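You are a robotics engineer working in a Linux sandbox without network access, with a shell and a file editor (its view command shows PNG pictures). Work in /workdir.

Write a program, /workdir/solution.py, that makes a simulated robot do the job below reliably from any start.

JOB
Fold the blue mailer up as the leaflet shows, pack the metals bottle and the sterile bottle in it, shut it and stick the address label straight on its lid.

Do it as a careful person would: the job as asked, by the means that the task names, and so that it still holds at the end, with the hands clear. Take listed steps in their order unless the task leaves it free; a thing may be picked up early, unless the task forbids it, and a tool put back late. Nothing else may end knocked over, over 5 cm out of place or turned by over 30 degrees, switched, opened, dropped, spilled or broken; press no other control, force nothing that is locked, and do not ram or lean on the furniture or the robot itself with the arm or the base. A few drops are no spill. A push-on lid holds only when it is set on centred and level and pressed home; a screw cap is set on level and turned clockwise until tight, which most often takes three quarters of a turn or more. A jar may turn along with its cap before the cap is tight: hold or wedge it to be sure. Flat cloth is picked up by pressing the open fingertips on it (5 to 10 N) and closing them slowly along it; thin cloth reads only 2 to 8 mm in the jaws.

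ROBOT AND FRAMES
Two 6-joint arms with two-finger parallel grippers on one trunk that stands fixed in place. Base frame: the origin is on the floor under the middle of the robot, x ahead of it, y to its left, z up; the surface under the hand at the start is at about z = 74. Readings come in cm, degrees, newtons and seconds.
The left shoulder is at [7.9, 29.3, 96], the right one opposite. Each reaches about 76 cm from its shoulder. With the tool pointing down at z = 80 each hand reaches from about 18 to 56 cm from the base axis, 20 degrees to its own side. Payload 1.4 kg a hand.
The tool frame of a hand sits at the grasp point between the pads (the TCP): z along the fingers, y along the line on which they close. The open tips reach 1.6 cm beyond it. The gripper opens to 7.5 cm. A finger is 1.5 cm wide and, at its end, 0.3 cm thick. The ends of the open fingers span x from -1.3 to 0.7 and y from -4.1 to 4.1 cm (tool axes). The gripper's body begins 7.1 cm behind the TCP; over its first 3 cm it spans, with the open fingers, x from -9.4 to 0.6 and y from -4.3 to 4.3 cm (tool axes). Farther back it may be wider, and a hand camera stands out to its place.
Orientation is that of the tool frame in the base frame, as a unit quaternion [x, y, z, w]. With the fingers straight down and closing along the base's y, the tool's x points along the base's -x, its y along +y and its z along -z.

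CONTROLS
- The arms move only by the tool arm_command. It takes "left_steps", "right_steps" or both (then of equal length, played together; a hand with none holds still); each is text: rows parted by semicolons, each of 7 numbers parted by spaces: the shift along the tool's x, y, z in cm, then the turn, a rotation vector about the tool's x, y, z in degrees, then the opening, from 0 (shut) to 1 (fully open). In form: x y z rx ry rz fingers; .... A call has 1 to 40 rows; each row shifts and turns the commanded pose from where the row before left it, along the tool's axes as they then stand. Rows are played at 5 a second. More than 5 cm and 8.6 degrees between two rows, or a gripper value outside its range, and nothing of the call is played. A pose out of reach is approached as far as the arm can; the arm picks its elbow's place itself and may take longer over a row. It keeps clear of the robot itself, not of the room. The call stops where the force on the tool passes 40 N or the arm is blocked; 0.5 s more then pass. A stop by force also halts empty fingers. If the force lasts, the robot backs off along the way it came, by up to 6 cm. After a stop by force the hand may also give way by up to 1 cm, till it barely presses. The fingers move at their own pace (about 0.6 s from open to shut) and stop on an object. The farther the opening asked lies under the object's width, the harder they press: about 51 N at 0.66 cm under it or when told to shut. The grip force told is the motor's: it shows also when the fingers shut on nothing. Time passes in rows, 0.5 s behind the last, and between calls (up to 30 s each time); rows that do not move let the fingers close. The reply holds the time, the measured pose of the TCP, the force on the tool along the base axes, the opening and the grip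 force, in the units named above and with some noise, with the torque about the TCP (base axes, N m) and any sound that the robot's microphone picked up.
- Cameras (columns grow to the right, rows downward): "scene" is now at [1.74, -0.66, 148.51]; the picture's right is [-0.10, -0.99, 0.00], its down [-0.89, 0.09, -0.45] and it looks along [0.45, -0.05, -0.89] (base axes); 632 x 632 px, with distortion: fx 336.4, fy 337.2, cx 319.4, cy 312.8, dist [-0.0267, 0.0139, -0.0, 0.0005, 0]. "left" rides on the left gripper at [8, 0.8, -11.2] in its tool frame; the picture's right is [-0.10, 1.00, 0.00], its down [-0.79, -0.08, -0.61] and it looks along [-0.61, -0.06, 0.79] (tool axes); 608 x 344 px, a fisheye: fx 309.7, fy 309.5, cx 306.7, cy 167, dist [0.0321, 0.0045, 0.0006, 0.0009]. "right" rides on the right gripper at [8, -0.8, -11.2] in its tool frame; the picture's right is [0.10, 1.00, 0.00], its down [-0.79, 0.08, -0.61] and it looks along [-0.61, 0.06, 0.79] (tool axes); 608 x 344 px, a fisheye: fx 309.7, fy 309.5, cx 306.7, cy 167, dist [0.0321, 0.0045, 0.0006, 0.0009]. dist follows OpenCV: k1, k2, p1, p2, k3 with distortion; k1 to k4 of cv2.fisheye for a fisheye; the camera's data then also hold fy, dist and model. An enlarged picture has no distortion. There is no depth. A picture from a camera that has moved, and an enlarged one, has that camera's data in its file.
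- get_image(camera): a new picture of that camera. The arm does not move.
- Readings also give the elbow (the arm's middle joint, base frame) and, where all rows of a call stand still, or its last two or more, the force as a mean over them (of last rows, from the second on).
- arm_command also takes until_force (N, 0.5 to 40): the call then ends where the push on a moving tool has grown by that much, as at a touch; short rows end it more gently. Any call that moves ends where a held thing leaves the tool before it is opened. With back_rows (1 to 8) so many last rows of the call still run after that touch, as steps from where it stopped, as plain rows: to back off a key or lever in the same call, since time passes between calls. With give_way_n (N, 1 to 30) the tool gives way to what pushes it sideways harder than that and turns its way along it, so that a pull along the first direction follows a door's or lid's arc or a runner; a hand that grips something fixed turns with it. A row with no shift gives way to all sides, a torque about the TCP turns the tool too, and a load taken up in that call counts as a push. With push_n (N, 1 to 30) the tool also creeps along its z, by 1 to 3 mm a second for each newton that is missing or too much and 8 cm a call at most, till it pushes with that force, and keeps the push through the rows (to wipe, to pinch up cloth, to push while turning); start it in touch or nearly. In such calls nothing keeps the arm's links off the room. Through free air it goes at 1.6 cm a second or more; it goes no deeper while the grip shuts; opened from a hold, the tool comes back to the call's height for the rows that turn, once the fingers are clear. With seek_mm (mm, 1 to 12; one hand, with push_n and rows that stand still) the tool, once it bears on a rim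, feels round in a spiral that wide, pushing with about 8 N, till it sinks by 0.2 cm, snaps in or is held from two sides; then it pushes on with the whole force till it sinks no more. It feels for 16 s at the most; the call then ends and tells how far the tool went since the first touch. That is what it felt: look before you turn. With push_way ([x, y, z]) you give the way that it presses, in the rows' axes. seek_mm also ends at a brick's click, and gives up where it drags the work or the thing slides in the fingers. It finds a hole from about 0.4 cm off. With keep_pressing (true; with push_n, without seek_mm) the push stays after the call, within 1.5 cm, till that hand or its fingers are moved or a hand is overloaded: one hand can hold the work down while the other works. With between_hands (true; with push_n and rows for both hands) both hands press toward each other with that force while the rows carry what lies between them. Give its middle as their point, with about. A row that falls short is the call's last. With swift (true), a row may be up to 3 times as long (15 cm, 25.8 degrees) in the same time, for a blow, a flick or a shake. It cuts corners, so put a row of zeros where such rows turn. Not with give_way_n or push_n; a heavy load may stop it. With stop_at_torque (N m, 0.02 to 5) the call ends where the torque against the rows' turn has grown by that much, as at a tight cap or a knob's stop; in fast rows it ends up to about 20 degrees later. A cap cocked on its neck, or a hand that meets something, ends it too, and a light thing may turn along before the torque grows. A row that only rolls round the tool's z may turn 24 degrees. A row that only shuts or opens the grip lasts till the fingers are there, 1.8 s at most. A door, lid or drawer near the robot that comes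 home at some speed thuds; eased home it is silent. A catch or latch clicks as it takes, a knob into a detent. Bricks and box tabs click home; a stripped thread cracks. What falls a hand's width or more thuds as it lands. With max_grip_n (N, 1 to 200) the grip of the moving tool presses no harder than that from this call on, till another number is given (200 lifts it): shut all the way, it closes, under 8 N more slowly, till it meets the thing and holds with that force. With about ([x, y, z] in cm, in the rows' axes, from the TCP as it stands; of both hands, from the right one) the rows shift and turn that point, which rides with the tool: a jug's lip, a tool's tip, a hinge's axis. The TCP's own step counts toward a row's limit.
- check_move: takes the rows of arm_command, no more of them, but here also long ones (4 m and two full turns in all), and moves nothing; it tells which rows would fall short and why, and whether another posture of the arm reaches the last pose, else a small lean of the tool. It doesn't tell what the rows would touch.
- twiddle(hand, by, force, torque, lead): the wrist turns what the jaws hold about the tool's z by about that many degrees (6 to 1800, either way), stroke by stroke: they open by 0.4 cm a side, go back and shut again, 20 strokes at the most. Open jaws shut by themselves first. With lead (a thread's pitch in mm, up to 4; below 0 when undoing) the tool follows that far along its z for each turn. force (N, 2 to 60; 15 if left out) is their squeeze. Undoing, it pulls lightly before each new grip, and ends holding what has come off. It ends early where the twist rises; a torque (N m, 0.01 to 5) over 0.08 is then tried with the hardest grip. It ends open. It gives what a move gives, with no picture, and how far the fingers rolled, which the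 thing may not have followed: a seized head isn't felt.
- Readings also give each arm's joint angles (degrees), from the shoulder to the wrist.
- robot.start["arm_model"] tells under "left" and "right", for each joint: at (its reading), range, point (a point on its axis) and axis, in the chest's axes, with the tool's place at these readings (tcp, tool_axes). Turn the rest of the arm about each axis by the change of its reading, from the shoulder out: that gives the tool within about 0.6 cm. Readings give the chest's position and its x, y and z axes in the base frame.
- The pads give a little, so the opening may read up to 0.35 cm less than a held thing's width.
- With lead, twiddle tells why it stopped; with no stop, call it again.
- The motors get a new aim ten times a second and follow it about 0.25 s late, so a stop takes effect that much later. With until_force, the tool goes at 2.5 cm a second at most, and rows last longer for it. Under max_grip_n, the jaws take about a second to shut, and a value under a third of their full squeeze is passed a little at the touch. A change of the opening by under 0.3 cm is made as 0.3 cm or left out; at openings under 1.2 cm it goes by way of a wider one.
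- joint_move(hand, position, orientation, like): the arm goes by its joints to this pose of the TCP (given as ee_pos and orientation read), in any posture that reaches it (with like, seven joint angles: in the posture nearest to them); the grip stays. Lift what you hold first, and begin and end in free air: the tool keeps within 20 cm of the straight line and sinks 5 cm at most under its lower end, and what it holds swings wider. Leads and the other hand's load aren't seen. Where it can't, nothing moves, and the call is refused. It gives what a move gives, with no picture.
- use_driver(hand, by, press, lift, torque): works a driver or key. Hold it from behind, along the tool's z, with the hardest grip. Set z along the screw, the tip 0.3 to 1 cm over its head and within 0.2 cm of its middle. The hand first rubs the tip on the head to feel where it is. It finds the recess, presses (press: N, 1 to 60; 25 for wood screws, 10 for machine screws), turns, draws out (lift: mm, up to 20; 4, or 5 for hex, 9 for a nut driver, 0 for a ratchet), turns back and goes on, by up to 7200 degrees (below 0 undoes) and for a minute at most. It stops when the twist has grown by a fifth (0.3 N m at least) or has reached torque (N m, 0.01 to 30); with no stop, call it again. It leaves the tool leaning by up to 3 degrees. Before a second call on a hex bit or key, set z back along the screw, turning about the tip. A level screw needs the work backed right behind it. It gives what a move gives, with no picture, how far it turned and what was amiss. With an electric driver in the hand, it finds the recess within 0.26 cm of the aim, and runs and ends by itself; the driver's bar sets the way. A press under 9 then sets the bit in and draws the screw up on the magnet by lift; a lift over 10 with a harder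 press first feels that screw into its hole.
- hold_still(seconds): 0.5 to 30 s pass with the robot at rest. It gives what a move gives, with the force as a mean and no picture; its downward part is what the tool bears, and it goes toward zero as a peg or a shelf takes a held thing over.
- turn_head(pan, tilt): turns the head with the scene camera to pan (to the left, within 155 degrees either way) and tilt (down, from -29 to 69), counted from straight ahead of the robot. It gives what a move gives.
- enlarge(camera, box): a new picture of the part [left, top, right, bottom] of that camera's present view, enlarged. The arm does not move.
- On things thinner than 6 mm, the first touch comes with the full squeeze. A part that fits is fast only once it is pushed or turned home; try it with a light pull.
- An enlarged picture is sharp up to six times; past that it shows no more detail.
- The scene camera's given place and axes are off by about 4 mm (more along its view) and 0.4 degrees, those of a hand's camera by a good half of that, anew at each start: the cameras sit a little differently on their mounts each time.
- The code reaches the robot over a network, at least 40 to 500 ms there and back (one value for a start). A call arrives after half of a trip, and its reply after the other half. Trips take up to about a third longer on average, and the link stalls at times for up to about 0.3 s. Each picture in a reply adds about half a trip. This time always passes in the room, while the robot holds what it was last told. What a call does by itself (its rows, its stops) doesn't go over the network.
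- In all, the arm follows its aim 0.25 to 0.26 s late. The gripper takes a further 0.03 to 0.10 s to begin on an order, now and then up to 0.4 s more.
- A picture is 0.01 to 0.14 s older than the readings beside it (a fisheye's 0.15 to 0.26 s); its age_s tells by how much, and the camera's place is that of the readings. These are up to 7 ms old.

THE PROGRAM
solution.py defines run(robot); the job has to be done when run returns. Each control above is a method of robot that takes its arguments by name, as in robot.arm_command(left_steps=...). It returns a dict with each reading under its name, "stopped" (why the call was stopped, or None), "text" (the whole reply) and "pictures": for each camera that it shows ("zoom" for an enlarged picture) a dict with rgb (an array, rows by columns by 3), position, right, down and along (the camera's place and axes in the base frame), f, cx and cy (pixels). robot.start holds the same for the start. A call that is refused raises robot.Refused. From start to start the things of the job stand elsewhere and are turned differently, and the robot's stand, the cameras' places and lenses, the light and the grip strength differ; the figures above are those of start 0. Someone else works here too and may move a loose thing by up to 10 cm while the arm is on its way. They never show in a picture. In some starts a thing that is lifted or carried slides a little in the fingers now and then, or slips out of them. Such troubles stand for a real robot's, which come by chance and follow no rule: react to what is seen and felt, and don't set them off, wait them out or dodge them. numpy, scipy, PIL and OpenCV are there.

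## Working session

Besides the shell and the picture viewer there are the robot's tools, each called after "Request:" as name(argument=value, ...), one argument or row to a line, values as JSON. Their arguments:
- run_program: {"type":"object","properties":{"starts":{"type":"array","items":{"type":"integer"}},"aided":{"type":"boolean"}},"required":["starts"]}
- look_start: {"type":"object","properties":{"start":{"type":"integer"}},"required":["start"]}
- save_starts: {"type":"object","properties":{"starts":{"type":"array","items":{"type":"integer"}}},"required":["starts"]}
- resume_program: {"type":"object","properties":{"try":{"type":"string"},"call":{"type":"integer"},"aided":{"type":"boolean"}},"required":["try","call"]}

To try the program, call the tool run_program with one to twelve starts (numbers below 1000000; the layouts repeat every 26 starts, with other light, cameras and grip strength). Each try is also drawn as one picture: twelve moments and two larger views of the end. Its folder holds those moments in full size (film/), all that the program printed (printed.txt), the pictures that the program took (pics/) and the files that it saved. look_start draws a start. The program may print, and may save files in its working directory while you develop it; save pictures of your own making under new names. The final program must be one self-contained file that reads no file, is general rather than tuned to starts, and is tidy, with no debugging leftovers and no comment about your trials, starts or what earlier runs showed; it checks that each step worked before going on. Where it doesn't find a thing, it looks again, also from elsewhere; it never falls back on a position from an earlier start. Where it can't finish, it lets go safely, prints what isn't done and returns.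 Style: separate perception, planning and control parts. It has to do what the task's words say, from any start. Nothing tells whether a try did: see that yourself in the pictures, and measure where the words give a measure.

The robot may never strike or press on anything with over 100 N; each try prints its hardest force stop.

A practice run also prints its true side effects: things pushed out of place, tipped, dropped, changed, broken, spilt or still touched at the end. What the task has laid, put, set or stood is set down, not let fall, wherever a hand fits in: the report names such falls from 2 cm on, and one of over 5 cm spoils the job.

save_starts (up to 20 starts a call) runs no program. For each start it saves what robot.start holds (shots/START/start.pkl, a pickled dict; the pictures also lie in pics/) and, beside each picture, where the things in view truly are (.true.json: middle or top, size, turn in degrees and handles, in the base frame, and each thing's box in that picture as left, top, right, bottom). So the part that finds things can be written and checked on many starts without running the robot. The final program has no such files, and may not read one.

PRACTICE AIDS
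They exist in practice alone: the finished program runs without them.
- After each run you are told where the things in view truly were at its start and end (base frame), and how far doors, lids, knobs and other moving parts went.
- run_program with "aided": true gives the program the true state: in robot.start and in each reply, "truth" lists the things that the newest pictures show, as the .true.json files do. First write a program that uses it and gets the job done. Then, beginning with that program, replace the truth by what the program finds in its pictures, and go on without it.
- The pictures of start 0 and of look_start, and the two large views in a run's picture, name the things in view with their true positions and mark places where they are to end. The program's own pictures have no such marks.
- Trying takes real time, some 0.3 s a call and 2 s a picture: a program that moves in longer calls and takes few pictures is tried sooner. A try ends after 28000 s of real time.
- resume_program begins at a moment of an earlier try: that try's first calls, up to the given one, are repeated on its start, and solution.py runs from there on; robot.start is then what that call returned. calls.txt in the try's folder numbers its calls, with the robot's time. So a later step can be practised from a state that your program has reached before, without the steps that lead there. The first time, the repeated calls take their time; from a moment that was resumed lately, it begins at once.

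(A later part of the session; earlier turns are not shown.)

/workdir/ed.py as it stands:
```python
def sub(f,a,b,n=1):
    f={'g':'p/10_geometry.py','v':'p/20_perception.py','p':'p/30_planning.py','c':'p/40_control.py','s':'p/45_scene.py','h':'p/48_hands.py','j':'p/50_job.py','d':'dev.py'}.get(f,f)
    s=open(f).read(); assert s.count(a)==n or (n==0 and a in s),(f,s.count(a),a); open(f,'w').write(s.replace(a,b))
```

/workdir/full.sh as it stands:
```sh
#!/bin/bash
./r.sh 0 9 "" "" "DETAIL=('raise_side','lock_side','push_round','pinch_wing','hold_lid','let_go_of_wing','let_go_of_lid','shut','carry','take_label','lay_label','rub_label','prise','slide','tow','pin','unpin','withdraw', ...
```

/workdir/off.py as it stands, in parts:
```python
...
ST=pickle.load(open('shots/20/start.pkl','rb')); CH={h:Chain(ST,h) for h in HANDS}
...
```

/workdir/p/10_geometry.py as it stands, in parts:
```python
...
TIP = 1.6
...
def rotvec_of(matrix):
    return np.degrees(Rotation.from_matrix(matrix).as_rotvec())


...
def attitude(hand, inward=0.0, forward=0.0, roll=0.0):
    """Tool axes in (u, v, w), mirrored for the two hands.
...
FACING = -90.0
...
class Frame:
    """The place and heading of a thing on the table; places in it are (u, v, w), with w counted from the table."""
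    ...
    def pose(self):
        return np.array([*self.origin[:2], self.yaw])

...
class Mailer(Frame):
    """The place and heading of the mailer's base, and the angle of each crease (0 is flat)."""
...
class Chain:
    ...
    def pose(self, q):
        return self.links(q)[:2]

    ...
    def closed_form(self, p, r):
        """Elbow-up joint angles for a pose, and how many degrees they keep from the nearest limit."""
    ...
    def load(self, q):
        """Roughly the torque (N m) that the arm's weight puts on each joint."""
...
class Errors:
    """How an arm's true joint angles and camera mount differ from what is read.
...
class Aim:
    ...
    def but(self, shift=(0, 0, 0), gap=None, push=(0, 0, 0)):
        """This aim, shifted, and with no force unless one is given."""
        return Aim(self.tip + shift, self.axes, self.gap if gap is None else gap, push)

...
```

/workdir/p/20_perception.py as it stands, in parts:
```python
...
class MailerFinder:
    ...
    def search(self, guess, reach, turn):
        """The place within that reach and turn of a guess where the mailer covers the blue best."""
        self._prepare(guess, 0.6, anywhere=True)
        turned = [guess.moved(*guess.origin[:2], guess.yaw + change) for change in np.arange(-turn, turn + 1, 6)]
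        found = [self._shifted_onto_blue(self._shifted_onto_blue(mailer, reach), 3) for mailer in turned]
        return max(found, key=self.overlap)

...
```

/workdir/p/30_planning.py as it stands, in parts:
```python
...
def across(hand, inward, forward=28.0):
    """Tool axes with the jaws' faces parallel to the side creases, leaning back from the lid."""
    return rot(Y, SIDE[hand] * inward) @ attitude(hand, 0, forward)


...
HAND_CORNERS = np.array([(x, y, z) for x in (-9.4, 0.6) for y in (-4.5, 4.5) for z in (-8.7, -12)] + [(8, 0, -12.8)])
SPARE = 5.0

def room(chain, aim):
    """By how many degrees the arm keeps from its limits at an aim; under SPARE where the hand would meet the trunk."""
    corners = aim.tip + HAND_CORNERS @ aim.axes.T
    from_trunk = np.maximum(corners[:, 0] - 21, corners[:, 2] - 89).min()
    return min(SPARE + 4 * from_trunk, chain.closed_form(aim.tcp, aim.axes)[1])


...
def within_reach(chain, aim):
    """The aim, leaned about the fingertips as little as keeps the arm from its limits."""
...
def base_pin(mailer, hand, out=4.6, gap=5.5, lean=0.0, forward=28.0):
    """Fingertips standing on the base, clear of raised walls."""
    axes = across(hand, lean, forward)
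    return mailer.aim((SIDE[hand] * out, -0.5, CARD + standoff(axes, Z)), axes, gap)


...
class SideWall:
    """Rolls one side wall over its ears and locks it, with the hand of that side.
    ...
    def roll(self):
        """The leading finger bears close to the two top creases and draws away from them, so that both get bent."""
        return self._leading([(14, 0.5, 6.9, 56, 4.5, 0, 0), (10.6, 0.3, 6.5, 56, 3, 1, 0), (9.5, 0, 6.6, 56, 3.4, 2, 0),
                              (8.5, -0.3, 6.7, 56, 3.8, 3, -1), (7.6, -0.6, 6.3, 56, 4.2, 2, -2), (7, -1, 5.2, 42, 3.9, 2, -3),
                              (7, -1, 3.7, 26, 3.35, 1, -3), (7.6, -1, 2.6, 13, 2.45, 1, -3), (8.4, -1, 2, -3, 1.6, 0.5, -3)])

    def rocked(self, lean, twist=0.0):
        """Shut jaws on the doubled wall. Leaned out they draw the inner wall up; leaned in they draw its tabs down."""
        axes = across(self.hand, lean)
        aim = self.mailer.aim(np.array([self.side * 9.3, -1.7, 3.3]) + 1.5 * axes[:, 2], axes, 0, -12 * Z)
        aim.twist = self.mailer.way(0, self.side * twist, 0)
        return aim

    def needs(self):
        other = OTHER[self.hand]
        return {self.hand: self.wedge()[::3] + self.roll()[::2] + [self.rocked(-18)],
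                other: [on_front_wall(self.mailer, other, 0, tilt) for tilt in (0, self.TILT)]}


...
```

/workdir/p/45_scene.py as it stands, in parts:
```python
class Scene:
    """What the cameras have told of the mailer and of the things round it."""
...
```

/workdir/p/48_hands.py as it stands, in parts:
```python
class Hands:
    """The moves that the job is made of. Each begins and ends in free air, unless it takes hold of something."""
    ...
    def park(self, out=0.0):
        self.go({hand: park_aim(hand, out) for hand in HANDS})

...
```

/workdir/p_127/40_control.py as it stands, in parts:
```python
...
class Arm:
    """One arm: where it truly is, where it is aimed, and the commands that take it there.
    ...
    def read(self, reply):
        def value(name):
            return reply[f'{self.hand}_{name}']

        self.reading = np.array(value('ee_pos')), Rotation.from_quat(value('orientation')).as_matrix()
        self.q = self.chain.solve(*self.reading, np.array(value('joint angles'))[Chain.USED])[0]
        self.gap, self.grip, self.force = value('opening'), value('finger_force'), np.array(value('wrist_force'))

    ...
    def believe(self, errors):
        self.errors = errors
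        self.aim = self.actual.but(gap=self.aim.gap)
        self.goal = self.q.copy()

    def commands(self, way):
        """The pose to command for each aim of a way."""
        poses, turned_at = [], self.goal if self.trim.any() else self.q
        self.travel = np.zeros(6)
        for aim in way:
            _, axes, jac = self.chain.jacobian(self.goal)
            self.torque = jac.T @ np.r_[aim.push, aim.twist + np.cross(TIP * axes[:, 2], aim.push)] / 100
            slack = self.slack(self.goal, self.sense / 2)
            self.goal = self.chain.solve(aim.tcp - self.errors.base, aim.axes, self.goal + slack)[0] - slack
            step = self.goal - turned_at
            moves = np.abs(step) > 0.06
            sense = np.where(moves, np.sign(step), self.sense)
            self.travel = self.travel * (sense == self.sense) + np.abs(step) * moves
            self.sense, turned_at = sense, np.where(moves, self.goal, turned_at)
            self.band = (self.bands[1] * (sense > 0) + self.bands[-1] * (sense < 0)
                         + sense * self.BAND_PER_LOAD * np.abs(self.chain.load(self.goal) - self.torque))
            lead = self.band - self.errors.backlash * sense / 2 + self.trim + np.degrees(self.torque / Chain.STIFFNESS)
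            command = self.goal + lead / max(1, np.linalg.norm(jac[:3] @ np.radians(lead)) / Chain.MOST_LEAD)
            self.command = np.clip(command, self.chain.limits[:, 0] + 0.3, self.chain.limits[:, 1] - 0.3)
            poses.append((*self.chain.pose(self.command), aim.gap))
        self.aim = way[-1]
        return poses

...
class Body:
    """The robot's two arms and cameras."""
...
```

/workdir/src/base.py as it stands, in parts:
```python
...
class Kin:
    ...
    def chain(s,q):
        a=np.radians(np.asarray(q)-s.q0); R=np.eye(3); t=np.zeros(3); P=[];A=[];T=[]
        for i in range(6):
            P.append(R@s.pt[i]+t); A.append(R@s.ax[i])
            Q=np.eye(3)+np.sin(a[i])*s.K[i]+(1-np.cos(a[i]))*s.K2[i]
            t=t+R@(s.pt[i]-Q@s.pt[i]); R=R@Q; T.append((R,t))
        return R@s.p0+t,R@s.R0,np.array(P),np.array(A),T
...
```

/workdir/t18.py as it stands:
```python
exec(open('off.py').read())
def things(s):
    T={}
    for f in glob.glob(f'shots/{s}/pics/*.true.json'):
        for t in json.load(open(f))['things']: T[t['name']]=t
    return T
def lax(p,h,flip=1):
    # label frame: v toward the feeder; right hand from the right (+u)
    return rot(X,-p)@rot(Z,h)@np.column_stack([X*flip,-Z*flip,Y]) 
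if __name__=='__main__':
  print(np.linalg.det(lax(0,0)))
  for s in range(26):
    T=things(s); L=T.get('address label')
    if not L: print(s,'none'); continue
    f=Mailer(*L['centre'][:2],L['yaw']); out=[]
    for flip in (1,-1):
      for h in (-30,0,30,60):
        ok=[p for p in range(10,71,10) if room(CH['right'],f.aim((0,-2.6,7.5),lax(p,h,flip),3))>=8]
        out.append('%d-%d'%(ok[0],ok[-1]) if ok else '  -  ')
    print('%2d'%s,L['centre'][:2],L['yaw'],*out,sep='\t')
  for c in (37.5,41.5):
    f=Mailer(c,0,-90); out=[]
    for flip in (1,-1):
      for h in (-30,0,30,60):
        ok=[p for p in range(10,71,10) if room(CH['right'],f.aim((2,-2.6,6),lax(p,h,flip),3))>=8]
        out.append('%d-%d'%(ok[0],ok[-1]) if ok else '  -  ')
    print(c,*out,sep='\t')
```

```bash
cd /workdir; cat > t62.py <<'E'
exec(open('off.py').read())
def trunk(p,r):
    c=p+TIP*r[:,2]+HAND_CORNERS@r.T
    return np.maximum(c[:,0]-21,c[:,2]-89).min().round(1), c[np.maximum(c[:,0]-21,c[:,2]-89).argmin()].round()
for run,n,hand in (('127_start109',453,'right'),('127_start107',214,'right')):
    S=json.load(open(f'runs/{run}/state{n:04d}.json')); m=Mailer(*S['m'])
    arm=Arm(ST,hand); arm.believe(Errors(S['E'][hand])); print(arm.errors.offset,arm.errors.base)
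    w=SideWall(m,hand)
    aims=[w.rocked(0)]+[w.rocked(l,-150) for l in (-12,-17,-22,-32)] if n==453 else [base_pin(m,hand,0,2),base_pin(m,hand,0,2).but(push=-10*Z),base_pin(m,hand,0,2).but(push=(5,0,-10))]
    for a in aims:
        a=within_reach(arm.chain,a); arm.goal=arm.chain.closed_form(a.tcp,a.axes)[0]; arm.q=arm.goal.copy()
        p,r,g=arm.commands([a,a])[-1]
        print(trunk(a.tcp,a.axes),'command',trunk(p,r),(p-a.tcp),np.linalg.norm(rotvec_of(r.T@a.axes)).round(),arm.command)
E
python3 t62.py; grep -l "check_move" exp/*.py t*.py e*.py | tr '\n' ' '; cat r.sh b.sh
```

```text
[-1.4 -0.7  1.1  2.1 -2.1  4.1] [ 1.2 -0.2 -0.4]
(np.float64(0.2), array([21., -5., 84.])) command (np.float64(-3.3), array([18., -6., 83.])) [-3.9 -1.3 -2.1] 10.0 [ 50.6  30.6 123.   15.5 111.   42.4]
(np.float64(0.0), array([21., -3., 83.])) command (np.float64(-4.2), array([17., -8., 83.])) [-4.9 -4.  -2. ] 19.0 [ 54.2  37.1 114.8  31.7 120.5  40.2]
(np.float64(0.0), array([21., -3., 83.])) command (np.float64(-4.1), array([17., -7., 82.])) [-4.9 -3.8 -2.7] 19.0 [ 55.5  42.  109.6  36.8 122.8  41.6]
(np.float64(0.0), array([21., -2., 83.])) command (np.float64(-3.9), array([17., -6., 82.])) [-4.6 -3.2 -2.7] 18.0 [ 56.7  45.7 104.2  42.1 125.   43.1]
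(np.float64(0.1), array([21., -1., 83.])) command (np.float64(-3.3), array([18., -4., 81.])) [-3.7 -2.2 -2.7] 15.0 [ 58.7  53.9  92.6  53.2 130.5  46.9]
[ 0.6 -0.7  1.1  2.1  2.1 -2.6] [ 1.5  0.6 -0.4]
(np.float64(0.0), array([21., -3., 83.])) command (np.float64(-1.0), array([20., -2., 84.])) [-1.   1.6  0.8] 7.0 [ 49.3  32.5 114.3  21.  107.5  51.9]
(np.float64(0.0), array([21., -3., 83.])) command (np.float64(-2.4), array([19., -3., 83.])) [-3.1 -0.2 -1.7] 6.0 [ 49.3  35.7 115.9  22.1 106.   52.1]
(np.float64(0.0), array([21., -3., 83.])) command (np.float64(0.0), array([21., -2., 82.])) [ 0.3  1.3 -0.7] 8.0 [ 48.5  35.1 114.8  16.5 109.9  52.2]
exp/e11.py exp/f1.py #!/bin/bash
# r.sh first last [run call] [python lines run before play]
S=None; [ -n "$3" ] && S=$(sed 's/null/None/g' $(ls -d runs/$3*|head -1)/state$(printf %04d $4).json)
printf 'S=%s\ndef run(robot):\n    global LOUD,DETAIL\n    j=begin(robot,S); b=j.body\n    %s\n    j.play(%s,%s)\n' "$S" "${5:-pass}" $1 $2 > exp/_r.py; ./b.sh exp/_r.py
#!/bin/bash
cat p/[0-9]*.py dev.py "$@" > solution.py; python3 -m py_compile solution.py; date
```

```bash
cd /workdir; cat > exp/o1.py <<'E'
def run(robot):
    b=Body(robot); h='right'; arm=b.arms[h]
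    Hands(b,Scene(b)).park()
    k=0
    for nm,ax,w in (('across0',across(h,0),.5),('across-12',across(h,-12),2),('across58',across(h,58,22),2),('fwd45',attitude(h,0,45),3),('fwd49hi',attitude(h,0,49),8),('roll90',attitude(h,28,0,90),2.7),('fe',attitude(h,25,30,45),2),('fo',attitude(h,20,25,90),.5),('up',attitude(h,0,0,0),1),('label',attitude(h,0,65,0),8)):
        out=[]
        for y in (-30,-20,-10,0,10):
            at,axes=arm.sent; rows=[]; poses=[]
            for i in range(40):
                aim=Frame(41-.45*i,y,FACING).aim((0,0,w),ax); p,r=aim.tcp,aim.axes
                rows.append(' '.join('%.3f'%v for v in [*axes.T@(p-at),*rotvec_of(axes.T@r),0])); at,axes=p,r; poses.append(aim)
            t=robot.check_move(right_steps=';'.join(rows))['text']
            m=re.search(r'rows? (\d+)',t)
            if k<3 or (m and 'itself' not in t and k<30 and y==-10): print(t[:330])
            k+=1
            if m:
                a=poses[int(m[1])-1]; c=a.tip+HAND_CORNERS@a.axes.T; f=np.maximum(c[:,0]-21,c[:,2]-89)
                out.append('%d:x%.1f f%.1f z%.0f y%.0f j%.0f'%(y,a.tip[0],f.min(),c[f.argmin(),2],c[f.argmin(),1],arm.chain.closed_form(a.tcp,a.axes)[1]))
            else: out.append('%d:-'%y)
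        print(nm,' | '.join(out))
E
./b.sh exp/o1.py
```

```text
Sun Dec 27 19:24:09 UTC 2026
```

Request:
run_program(
  starts=[109],
  aided=true,
)

```text
start 109: the program ran to its end; ended at 12 s after 52 calls; force stops 0; side effects: none; picture: runs/129_start109/film.png
truly, at the start (base frame, cm): blue mailer middle [44.2, -9.9, 74.1], turned 21.0 degrees; metals bottle middle [63.3, 6.9, 75.7], turned 6.0 degrees; blue mailer inside top [44.1, -9.5, 74.2], turned 21.0 degrees; sterile bottle middle [50.4, 18.4, 75.7], turned 141.0 degrees; address label middle [41.7, -38.7, 81.5], turned -121.0 degrees; blue mailer left front ear middle [36.2, -21.2, 74.1], turned to -0.0 degrees (shut 90.0, open 0.0); blue mailer left outer wall middle [32.9, -14.3, 74.1], turned to -0.0 degrees (shut 90.0, open 0.0); blue mailer left wall top middle [30.4, -15.3, 74.1], turned to 0.0 degrees (shut 90.0, open 0.0); blue mailer left inner wall middle [27.9, -16.3, 74.1], turned to 0.0 degrees (shut 90.0, open 0.0); blue mailer front wall middle [47.0, -17.1, 74.1], turned to 0.0 degrees (shut 90.0, open 0.0); blue mailer left back ear middle [30.6, -7.0, 74.1], turned to 0.0 degrees (shut 90.0, open 0.0); blue mailer left lid wing middle [28.6, 0.9, 74.1], turned to 0.0 degrees (shut 90.0, open 0.0); blue mailer tuck flap middle [35.9, 11.4, 74.1], turned to -0.0 degrees (shut 90.0, open 0.0); blue mailer lid middle [38.6, 4.5, 74.1], turned to -0.0 degrees (shut 90.0, open 0.0); blue mailer back wall middle [41.4, -2.6, 74.1], turned to -0.0 degrees (shut 90.0, open 0.0); label feeder middle [45.3, -40.9, 77.7], turned -121.0 degrees
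truly, at the end (base frame, cm): blue mailer middle [44.2, -9.9, 74.1], turned 21.0 degrees; metals bottle middle [63.3, 6.9, 75.7], turned 6.0 degrees; blue mailer inside top [44.1, -9.5, 74.2], turned 21.0 degrees; sterile bottle middle [50.4, 18.4, 75.7], turned 141.0 degrees; address label middle [41.7, -38.7, 81.5], turned -121.0 degrees; label feeder middle [45.3, -40.9, 77.7], turned -121.0 degrees; blue mailer left front ear middle [36.2, -21.2, 74.1], turned to -0.0 degrees (shut 90.0, open 0.0); blue mailer left inner wall middle [27.9, -16.3, 74.1], turned to 0.0 degrees (shut 90.0, open 0.0); blue mailer left wall top middle [30.4, -15.3, 74.1], turned to 0.0 degrees (shut 90.0, open 0.0); blue mailer left outer wall middle [32.9, -14.3, 74.1], turned to -0.0 degrees (shut 90.0, open 0.0); blue mailer tuck flap middle [35.9, 11.4, 74.1], turned to -0.0 degrees (shut 90.0, open 0.0); blue mailer front wall middle [47.0, -17.1, 74.1], turned to 0.0 degrees (shut 90.0, open 0.0); blue mailer left back ear middle [30.6, -7.0, 74.1], turned to 0.0 degrees (shut 90.0, open 0.0)
truly, parts that move: blue mailer left front ear turns from 90 (shut) to 0 (open) degrees: -0 at the start, -0 to -0 on the way, -0 at the end; blue mailer left outer wall turns from 90 (shut) to 0 (open) degrees: -0 at the start, -0 to -0 on the way, -0 at the end; blue mailer left wall top turns from 90 (shut) to 0 (open) degrees: 0 at the start, 0 to 0 on the way, 0 at the end; blue mailer left inner wall turns from 90 (shut) to 0 (open) degrees: 0 at the start, 0 to 0 on the way, 0 at the end; blue mailer front wall turns from 90 (shut) to 0 (open) degrees: 0 at the start, 0 to 0 on the way, 0 at the end; blue mailer left back ear turns from 90 (shut) to 0 (open) degrees: 0 at the start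, 0 to 0 on the way, 0 at the end; blue mailer left lid wing turns from 90 (shut) to 0 (open) degrees: 0 at the start, 0 to 0 on the way, 0 at the end; blue mailer tuck flap turns from 90 (shut) to 0 (open) degrees: -0 at the start, -0 to -0 on the way, -0 at the end
 f-2.5 z82 y-0 j60 | 10:x31.5 f-2.5 z82 y10 j58
right hand would fall short: row 22, 23, 24, 25, 26, 27, 28, 29, 30, 31, 32, 33, 34, 35, 36, 37, 38, 39, 40 (row 22: the arm would meet the robot's body; short by 0.5 cm and 0.0 degrees; no clear posture reaches the last pose from here; it does with the tool turned by [0.0, 29.0, -6.0] degrees about the base axes)
across-12 -30:x31.5 f-2.5 z83 y-28 j19 | -20:x31.5 f-2.5 z83 y-18 j30 | -10:x31.5 f-2.5 z83 y-8 j49 | 0:x31.5 f-2.5 z83 y2 j55 | 10:x31.5 f-2.5 z83 y12 j33
right hand would fall short: row 24, 25, 26, 27, 28, 29, 30, 31, 32, 33, 34, 35, 36, 37, 38, 39, 40 (row 24: the arm would meet the robot's body; short by 0.5 cm and 0.0 degrees; no clear posture reaches the last pose from here; it does with the tool turned by [20.0, 5.0, 22.0] degrees about the base axes)
across58 -30:x30.6 f-2.6 z81 y-38 j29 | -20:x30.6 f-2.6 z81 y-28 j23 | -10:x30.6 f-2.6 z81 y-18 j17 | 0:x30.6 f-2.6 z81 y-8 j17 | 10:x30.6 f-2.6 z81 y2 j27
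right hand would fall short: row 19, 20, 21, 22, 23, 24, 25, 26, 27, 28, 29, 30, 31, 32, 33, 34, 35, 36, 37, 38, 39, 40 (row 19: the arm would meet the robot's body; short by 0.6 cm and 0.0 degrees; no clear posture reaches the last pose from here; it does with the tool turned by [0.0, 30.0, 0.0] degrees about the base axes)
fwd45 -30:x32.9 f-2.8 z80 y-30 j4 | -20:x32.9 f-2.8 z80 y-20 j11 | -10:x32.9 f-2.8 z80 y-10 j28 | 0:x32.9 f-2.8 z80 y-0 j50 | 10:x32.9 f-2.8 z80 y10 j47
right hand would fall short: row 19, 20, 21, 22, 23, 24, 25, 26, 27, 28, 29, 30, 31, 32, 33, 34, 35, 36, 37, 38, 39, 40 (row 19: the arm would meet the robot's body; short by 0.6 cm and 0.0 degrees; no clear posture reaches the last pose from here; it does with the tool turned by [0.0, 15.0, 0.0] degrees about the base axes)
fwd49hi -30:x32.9 f-3.0 z84 y-30 j4 | -20:x32.9 f-3.0 z84 y-20 j11 | -10:x32.9 f-3.0 z84 y-10 j28 | 0:x32.9 f-3.0 z84 y-0 j46 | 10:x32.9 f-3.0 z84 y10 j44
roll90 -30:- | -20:- | -10:- | 0:- | 10:-
fe -30:x26.6 f-3.9 z81 y-41 j6 | -20:x27.0 f-3.5 z81 y-31 j3 | -10:x27.0 f-3.5 z81 y-21 j15 | 0:x27.0 f-3.5 z81 y-11 j34 | 10:x27.0 f-3.5 z81 y-1 j58
fo -30:x26.1 f-3.7 z83 y-24 j-1 | -20:x26.1 f-3.7 z83 y-14 j1 | -10:x26.1 f-3.7 z83 y-4 j17 | 0:x26.1 f-3.7 z83 y6 j39 | 10:x26.1 f-3.7 z83 y16 j65
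up -30:- | -20:- | -10:- | 0:- | 10:x41.0 f12.0 z88 y10 j-27
label -30:x37.0 f1.0 z80 y-30 j-2 | -20:x33.4 f-2.6 z80 y-20 j-1 | -10:x33.4 f-2.6 z80 y-10 j18 | 0:x33.4 f-2.6 z80 y-0 j31 | 10:x33.4 f-2.6 z80 y10 j28
```

```bash
cd /workdir; cat > e128.py <<'E'
exec(open('ed.py').read())
sub('p','''def room(chain, aim):
    """By how many degrees the arm keeps from its limits at an aim; under SPARE where the hand would meet the trunk."""
    corners = aim.tip + HAND_CORNERS @ aim.axes.T
    from_trunk = np.maximum(corners[:, 0] - 21, corners[:, 2] - 89).min()
    return min(SPARE + 4 * from_trunk, chain.closed_form(aim.tcp, aim.axes)[1])
''','''def from_trunk(tcp, axes):
    """How far a hand keeps from the space before the trunk that the robot will not enter."""
    corners = tcp + (HAND_CORNERS + TIP * Z) @ axes.T
    return np.maximum(corners[:, 0] - 19.2, corners[:, 2] - 87.2).min()


def room(chain, aim):
    """By how many degrees the arm keeps from its limits at an aim; under SPARE where the hand is close to the trunk."""
    ahead = from_trunk(aim.tcp, aim.axes) - 1.8
    return min(SPARE + min(4 * ahead, 2 * ahead), chain.closed_form(aim.tcp, aim.axes)[1])
''')
sub('c','''            poses.append((*self.chain.pose(self.command), aim.gap))
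''','''            tcp, axes = self.chain.pose(self.command)
            poses.append((tcp + max(0, -from_trunk(tcp, axes)) * X, axes, aim.gap))
''')
E
python3 e128.py; grep -n "ample\|room(" p/*.py | cut -c1-170; sed -n 1,40p t25.py
```

```text
p/20_perception.py:48:    def sample(image, pixels, outside=np.nan):
p/20_perception.py:119:        blue, bright = (View.sample(image, lines) for image in (self.view.blueness, self.view.brightness))
p/20_perception.py:310:            return np.nansum(View.sample(blue, pixels - 6 * rim.normal) - View.sample(blue, pixels + 6 * rim.normal))
p/20_perception.py:411:            total += weight * View.sample(image, view.project(points), 0).mean(1)
p/20_perception.py:488:    inside, outside = (View.sample(light, view.project(frame.world(places)), 0) for _, _, places in marks[2::3])
p/30_planning.py:60:def room(chain, aim):
p/30_planning.py:77:        if room(chain, leaned) >= SPARE:
p/30_planning.py:168:        if room(self.chain, aim) < 0:
p/30_planning.py:213:def best_place(chains, mailer, bench, needs, from_edge=6.0, ample=9.0):
p/30_planning.py:216:    Needs holds each hand's aims in that step; ample is the room that the arms should have there.
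p/30_planning.py:228:            total += max(0, ample - min(room(chains[hand], aim) for aim in aims)) ** 2 / 10
p/30_planning.py:304:            return (aim.tip[0] > bench.edge + 1.5 and room(chains[hand], aim) > 8
p/30_planning.py:344:        return min(min(room(chains[hand], aim), 6 * clearance(chains[hand], hand, aim, balls)) for aim in aims)
p/30_planning.py:421:            change = max(changes, key=lambda c: min(8, room(chain, mailer.aim(place, attitude(hand, *np.add(lean, c))))))
p/30_planning.py:675:        return all(room(chain, aim) > SPARE for aim in aims)
p/30_planning.py:779:        strain = max(0, 10 - min(room(chain, aim) for aim in aims))
p/48_hands.py:262:        hand = max(HANDS, key=lambda each: room(self.arms[each].chain, side_view(mailer, each)))
p/50_job.py:123:    def make_room(self, needs, hands=HANDS, from_edge=6.0, ample=9.0):
p/50_job.py:131:            places = {hand: best_place(self.chains, square, self.bench, needs(square, hand), from_edge, ample) for hand in hands}
p/50_job.py:194:            hand = self.make_room(lambda mailer, each: Prising(mailer, each, flap).needs(top), hands, from_edge)
p/50_job.py:208:            hand = self.make_room(fold.needs)
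p/50_job.py:226:            hand = self.make_room(lambda mailer, each: {each: Prising(mailer, each, 'back ear').needs(34)[each]
p/50_job.py:248:            self.make_room(needs, [hand])
p/50_job.py:276:            self.make_room(lambda mailer, _: SideWall(mailer, hand).needs(), [hand])
p/50_job.py:298:            hand = self.make_room(lid_flap_needs, more_bent)
p/50_job.py:342:        return self.make_room(needs, ample=17)
p/50_job.py:388:            self.make_room(lambda mailer, _: laying_needs(mailer, laying), [hand])
exec(open('t18.py').read().split('def lax')[0])
import sys
BOX={'back':89,'front':88,'tuck':50,'left wing':95,'right wing':95}|both(['outer','front ear','back ear'],90)|both(['top'],92)|both(['inner'],87)
class FB:
    arms={h:type('A',(),dict(chain=CH[h])) for h in HANDS}
for s in map(int,sys.argv[1:]):
    T=things(s); S=pickle.load(open(f'shots/{s}/start.pkl','rb')); v=View(S['pictures']['scene']); t0=time.time()
    j=Job(FB()); B=j.bench; B.edge=table_edge(v); B.leaflet=find_leaflet(v)[0]; fr=lambda k:Frame(*T[k]['centre'][:2],T[k]['yaw'])
    B.feeder=fr('address label'); B.bottles={k:fr(k) for k in BOTTLES}; j.scene.mailer=mtrue(s); out=[]
    def slide(st,path,f): n=min(map(len,st.values())); j.scene.mailer=path[n-1]; out.append('slide%d/%d%s'%(n,len(path),j.mailer.pose.round().astype(int)))
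    def carry(n,p): B.bottles[n]=p.goal; out.append('%s%s>%s'%(n[:3],p.grip,p.goal.pose.round().astype(int)))
    j.hands.slide=slide; j.hands.tow=lambda h,p:slide({h:p},p,0); j.hands.carry=carry; j.hands.withdraw=lambda:out.append('TROUBLE'); j.look=lambda *a:None; j.find=lambda *a:None; j.scene.look=lambda *a:None
    try:
        j.lay_out(); out.append('| sight%s'%[len(list(sighting_aims(CH[h],h,j.mailer,B.balls()))) for h in HANDS])
        j.expect(BOX); j.pack()
    except Trouble as e: out.append(str(e))
    print(s,'e%.0f'%B.edge,*out,'%.0fs'%(time.time()-t0))
```

```bash
cd /workdir; cat > e128.py <<'E'
exec(open('ed.py').read())
sub('p','''    ahead = from_trunk(aim.tcp, aim.axes) - 1.8
    return min(SPARE + min(4 * ahead, 2 * ahead), chain.closed_form(aim.tcp, aim.axes)[1])
''','''    return min(SPARE + 4 * (from_trunk(aim.tcp, aim.axes) - 1.8), chain.closed_form(aim.tcp, aim.axes)[1])
''')
sub('p',"self.roll()[::2] + [self.rocked(-18)],","self.roll()[::2] + [self.rocked(-18).but(-2 * X)],")
E
python3 e128.py; ./full.sh; python3 t25.py 15 17 19 23 2>&1 | cut -c1-250
```

```text
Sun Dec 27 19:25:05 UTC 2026
15 e20 slide14/14[ 40   4 -78] slide4/4[ 40   4 -95] | sight[9, 9] slide5/5[ 44  10 -95] ste(34, 180, -15, 0)>[44  7 85] met(40, 180, -30, 0)>[45 13 85] 6s
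17 e19 slide4/4[ 35  -2 -86] | sight[9, 9] met(15, 0, 0, 0)>[ 45  52 -90] slide6/6[ 44  -2 -86] ste(0, 0, 30, 24)>[ 33  52 -60] ste(40, 0, 30, 0)>[ 44  -5 -86] met(40, 0, 0, 0)>[ 44   1 -86] 6s
19 e25 | sight[9, 9] slide5/5[ 43   0 -90] ste(40, 0, 0, 0)>[ 43  -3 -90] met(40, 0, 0, 0)>[ 43   3 -90] 4s
23 e30 slide13/21[ 47   2 220] slide9/9[ 43   4 282] slide4/4[ 43   4 265] | sight[9, 9] met(40, 0, -15, 0)>[ 43   1 265] ste(40, 180, 0, 0)>[ 44   7 445] 6s
```

Request:
run_program(
  starts=[119,120,121,122,123,124,125,126,127,129,133,144],
  aided=true,
)

```text
start 119: the program ran to its end; ended at 1510 s after 706 calls; force stops 0; side effects: none; picture: runs/130_start119/film.png
truly, at the start (base frame, cm): blue mailer middle [38.2, 12.6, 74.1], turned -179.0 degrees; metals bottle middle [36.5, 38.9, 75.7], turned 75.0 degrees; blue mailer inside top [38.3, 12.2, 74.2], turned -179.0 degrees; sterile bottle middle [27.1, 31.6, 75.7], turned -173.0 degrees; address label middle [51.7, -21.2, 81.5], turned -101.0 degrees; blue mailer right lid wing middle [28.0, -3.3, 74.1], turned to 0.0 degrees (shut 90.0, open 0.0); blue mailer right back ear middle [26.8, 4.7, 74.1], turned to 0.0 degrees (shut 90.0, open 0.0); blue mailer lid middle [38.6, -2.9, 74.1], turned to -0.0 degrees (shut 90.0, open 0.0); blue mailer back wall middle [38.4, 4.8, 74.1], turned to -0.0 degrees (shut 90.0, open 0.0); blue mailer tuck flap middle [38.8, -10.2, 74.1], turned to -0.0 degrees (shut 90.0, open 0.0); blue mailer right outer wall middle [26.2, 12.3, 74.1], turned to -0.0 degrees (shut 90.0, open 0.0); blue mailer right wall top middle [23.4, 12.3, 74.1], turned to -0.0 degrees (shut 90.0, open 0.0); blue mailer right inner wall middle [20.7, 12.2, 74.1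], turned to -0.0 degrees (shut 90.0, open 0.0); blue mailer right front ear middle [26.4, 20.0, 74.1], turned to -0.0 degrees (shut 90.0, open 0.0); blue mailer left lid wing middle [49.2, -2.8, 74.1], turned to 0.0 degrees (shut 90.0, open 0.0); blue mailer front wall middle [38.1, 20.4, 74.1], turned to 0.0 degrees (shut 90.0, open 0.0)
truly, at the end (base frame, cm): blue mailer middle [41.0, 3.7, 74.1], turned -95.0 degrees; metals bottle middle [42.0, 6.9, 75.9], turned 89.0 degrees; address label middle [41.1, 1.4, 79.0], turned -96.0 degrees; blue mailer right wall top middle [40.2, -5.6, 79.1], turned to 95.5 degrees (shut 90.0, open 0.0); blue mailer left wall top middle [41.8, 13.1, 79.1], turned to 87.5 degrees (shut 90.0, open 0.0); blue mailer left front ear middle [38.8, 13.3, 76.5], turned to 89.5 degrees (shut 90.0, open 0.0); blue mailer right front ear middle [37.2, -5.3, 76.5], turned to 89.5 degrees (shut 90.0, open 0.0); blue mailer right outer wall middle [40.2, -5.8, 76.6], turned to 89.5 degrees (shut 90.0, open 0.0); blue mailer right inner wall middle [40.3, -5.3, 76.6], turned to 83.7 degrees (shut 90.0, open 0.0); blue mailer right lid wing middle [40.2, -4.8, 77.1], turned to 94.3 degrees (shut 90.0, open 0.0); blue mailer left outer wall middle [41.9, 13.3, 76.6], turned to 89.5 degrees (shut 90.0, open 0.0); blue mailer left inner wall middle [41.8, 12.8, 76.7], turned to 91.6 degrees (shut 90.0, open 0.0); blue mailer left lid wing middle [41.6, 12.2, 77.1], turned to 98.4 degrees (shut 90.0, open 0.0); label feeder middle [56.0, -22.0, 77.7], turned -101.0 degrees; blue mailer front wall middle [35.7, 4.2, 76.6], turned to 89.2 degrees (shut 90.0, open 0.0); blue mailer tuck flap middle [35.9, 4.1, 76.5], turned to 88.5 degrees (shut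 90.0, open 0.0)
truly, parts that move: blue mailer right lid wing turns from 90 (shut) to 0 (open) degrees: 0 at the start, -1.3 to 172 on the way, 94.3 at the end; blue mailer right back ear turns from 90 (shut) to 0 (open) degrees: 0 at the start, -41.9 to 148.6 on the way, 89.5 at the end; blue mailer lid turns from 90 (shut) to 0 (open) degrees: -0 at the start, -12.1 to 91 on the way, 91 at the end; blue mailer back wall turns from 90 (shut) to 0 (open) degrees: -0 at the start, -0.3 to 157.5 on the way, 91.2 at the end; blue mailer tuck flap turns from 90 (shut) to 0 (open) degrees: -0 at the start, -0 to 129.2 on the way, 88.5 at the end; blue mailer right outer wall turns from 90 (shut) to 0 (open) degrees: -0 at the start, -0.1 to 90.6 on the way, 89.5 at the end; blue mailer right wall top turns from 90 (shut) to 0 (open) degrees: -0 at the start, -1.2 to 101.1 on the way, 95.5 at the end; blue mailer right inner wall turns from 90 (shut) to 0 (open) degrees: -0 at the start, -0 to 109.5 on the way, 83.7 at the end
THROUGH #706

start 120: the program ran to its end; ended at 1539 s after 711 calls; force stops 0; side effects: none; picture: runs/130_start120/film.png
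truly, at the start (base frame, cm): blue mailer middle [37.0, 10.7, 74.1], turned -104.0 degrees; metals bottle middle [41.9, 41.1, 75.7], turned 14.0 degrees; blue mailer inside top [37.4, 10.6, 74.2], turned -104.0 degrees; sterile bottle middle [57.3, 33.1, 75.7], turned 85.0 degrees; address label middle [54.8, -23.8, 81.5], turned -58.0 degrees; blue mailer left inner wall middle [41.3, 27.7, 74.1], turned to 0.0 degrees (shut 90.0, open 0.0); blue mailer left wall top middle [40.6, 25.1, 74.1], turned to 0.0 degrees (shut 90.0, open 0.0); blue mailer left front ear middle [32.5, 23.9, 74.1], turned to -0.0 degrees (shut 90.0, open 0.0); blue mailer left outer wall middle [40.0, 22.4, 74.1], turned to 0.0 degrees (shut 90.0, open 0.0); blue mailer right front ear middle [26.7, 1.3, 74.1], turned to -0.0 degrees (shut 90.0, open 0.0); blue mailer right inner wall middle [32.7, -6.3, 74.1], turned to 0.0 degrees (shut 90.0, open 0.0); blue mailer right wall top middle [33.4, -3.7, 74.1], turned to 0.0 degrees (shut 90.0, open 0.0); blue mailer right outer wall middle [34.0, -1.0, 74.1], turned to 0.0 degrees (shut 90.0, open 0.0); blue mailer left back ear middle [47.3, 20.1, 74.1], turned to 0.0 degrees (shut 90.0, open 0.0); blue mailer right back ear middle [41.6, -2.5, 74.1], turned to 0.0 degrees (shut 90.0, open 0.0); blue mailer front wall middle [29.5, 12.6, 74.1], turned to 0.0 degrees (shut 90.0, open 0.0)
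truly, at the end (base frame, cm): blue mailer middle [41.9, 11.9, 74.1], turned -90.0 degrees; metals bottle middle [42.7, 14.8, 75.9], turned -88.0 degrees; blue mailer inside top [42.3, 11.9, 74.2], turned -90.0 degrees; sterile bottle middle [43.3, 9.1, 75.9], turned 93.0 degrees; address label middle [41.9, 9.6, 79.0], turned -91.0 degrees; blue mailer right wall top middle [42.0, 2.5, 79.1], turned to 93.1 degrees (shut 90.0, open 0.0); blue mailer left wall top middle [41.9, 21.3, 79.1], turned to 85.4 degrees (shut 90.0, open 0.0); blue mailer right front ear middle [38.9, 2.5, 76.5], turned to 89.5 degrees (shut 90.0, open 0.0); blue mailer left front ear middle [38.9, 21.3, 76.5], turned to 89.5 degrees (shut 90.0, open 0.0); blue mailer right outer wall middle [42.0, 2.3, 76.6], turned to 89.5 degrees (shut 90.0, open 0.0); blue mailer left outer wall middle [41.9, 21.5, 76.6], turned to 89.5 degrees (shut 90.0, open 0.0); blue mailer right inner wall middle [42.0, 2.8, 76.6], turned to 86.1 degrees (shut 90.0, open 0.0); blue mailer left inner wall middle [41.9, 21.0, 76.7], turned to 93.7 degrees (shut 90.0, open 0.0); blue mailer right lid wing middle [41.9, 3.5, 77.1], turned to 99.5 degrees (shut 90.0, open 0.0); blue mailer left lid wing middle [41.8, 20.3, 77.1], turned to 101.0 degrees (shut 90.0, open 0.0); label feeder middle [58.4, -21.5, 77.7], turned -58.0 degrees
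truly, parts that move: blue mailer left inner wall turns from 90 (shut) to 0 (open) degrees: 0 at the start, 0 to 125.7 on the way, 93.7 at the end; blue mailer left wall top turns from 90 (shut) to 0 (open) degrees: 0 at the start, -0.3 to 87.7 on the way, 85.4 at the end; blue mailer left front ear turns from 90 (shut) to 0 (open) degrees: -0 at the start, -72 to 150 on the way, 89.5 at the end; blue mailer left outer wall turns from 90 (shut) to 0 (open) degrees: 0 at the start, -3.7 to 90.6 on the way, 89.5 at the end; blue mailer right front ear turns from 90 (shut) to 0 (open) degrees: -0 at the start, -72 to 152.2 on the way, 89.5 at the end; blue mailer right inner wall turns from 90 (shut) to 0 (open) degrees: 0 at the start, 0 to 111.3 on the way, 86.1 at the end; blue mailer right wall top turns from 90 (shut) to 0 (open) degrees: 0 at the start, -1.1 to 100.8 on the way, 93.1 at the end; blue mailer right outer wall turns from 90 (shut) to 0 (open) degrees: 0 at the start, -0.1 to 90.5 on the way, 89.5 at the end
THROUGH #711

start 121: the program ran to its end; ended at 1268 s after 623 calls; force stops 0; side effects: none; picture: runs/130_start121/film.png
truly, at the start (base frame, cm): blue mailer middle [35.8, -3.4, 74.1], turned -99.0 degrees; metals bottle middle [50.4, 17.6, 75.7], turned -4.0 degrees; blue mailer inside top [36.2, -3.5, 74.2], turned -99.0 degrees; sterile bottle middle [26.7, 30.0, 75.7], turned -86.0 degrees; address label middle [35.3, -45.5, 81.5], turned -128.0 degrees; blue mailer right front ear middle [26.4, -13.7, 74.1], turned to -0.0 degrees (shut 90.0, open 0.0); blue mailer right outer wall middle [33.9, -15.3, 74.1], turned to 0.0 degrees (shut 90.0, open 0.0); blue mailer right wall top middle [33.5, -18.0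, 74.1], turned to 0.0 degrees (shut 90.0, open 0.0); blue mailer right inner wall middle [33.0, -20.7, 74.1], turned to 0.0 degrees (shut 90.0, open 0.0); blue mailer front wall middle [28.1, -2.2, 74.1], turned to 0.0 degrees (shut 90.0, open 0.0); blue mailer right back ear middle [41.5, -16.1, 74.1], turned to 0.0 degrees (shut 90.0, open 0.0); blue mailer left front ear middle [30.1, 9.3, 74.1], turned to -0.0 degrees (shut 90.0, open 0.0); blue mailer back wall middle [43.5, -4.6, 74.1], turned to -0.0 degrees (shut 90.0, open 0.0); blue mailer left outer wall middle [37.7, 8.5, 74.1], turned to 0.0 degrees (shut 90.0, open 0.0); blue mailer left wall top middle [38.2, 11.2, 74.1], turned to 0.0 degrees (shut 90.0, open 0.0); blue mailer left inner wall middle [38.6, 13.9, 74.1], turned to 0.0 degrees (shut 90.0, open 0.0)
truly, at the end (base frame, cm): blue mailer middle [41.5, -2.4, 74.1], turned -89.0 degrees; address label middle [41.4, -4.9, 79.0], turned -89.0 degrees; blue mailer left wall top middle [41.3, 7.0, 79.1], turned to 86.7 degrees (shut 90.0, open 0.0); blue mailer right wall top middle [41.7, -11.7, 79.1], turned to 94.7 degrees (shut 90.0, open 0.0); blue mailer left front ear middle [38.2, 6.9, 76.5], turned to 89.5 degrees (shut 90.0, open 0.0); blue mailer right front ear middle [38.7, -11.8, 76.5], turned to 89.5 degrees (shut 90.0, open 0.0); blue mailer left outer wall middle [41.3, 7.2, 76.6], turned to 89.5 degrees (shut 90.0, open 0.0); blue mailer right outer wall middle [41.7, -12.0, 76.6], turned to 89.5 degrees (shut 90.0, open 0.0); label feeder middle [38.7, -48.2, 77.7], turned -128.0 degrees; blue mailer left inner wall middle [41.3, 6.7, 76.7], turned to 92.5 degrees (shut 90.0, open 0.0); blue mailer right lid wing middle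 [41.6, -11.1, 77.1], turned to 91.8 degrees (shut 90.0, open 0.0); blue mailer right inner wall middle [41.7, -11.5, 76.6], turned to 84.5 degrees (shut 90.0, open 0.0); blue mailer left lid wing middle [41.2, 6.0, 77.1], turned to 103.2 degrees (shut 90.0, open 0.0); blue mailer lid middle [41.5, -2.4, 78.9], turned to 91.1 degrees (shut 90.0, open 0.0); blue mailer front wall middle [36.2, -2.5, 76.6], turned to 89.3 degrees (shut 90.0, open 0.0); blue mailer tuck flap middle [36.4, -2.5, 76.5], turned to 88.4 degrees (shut 90.0, open 0.0)
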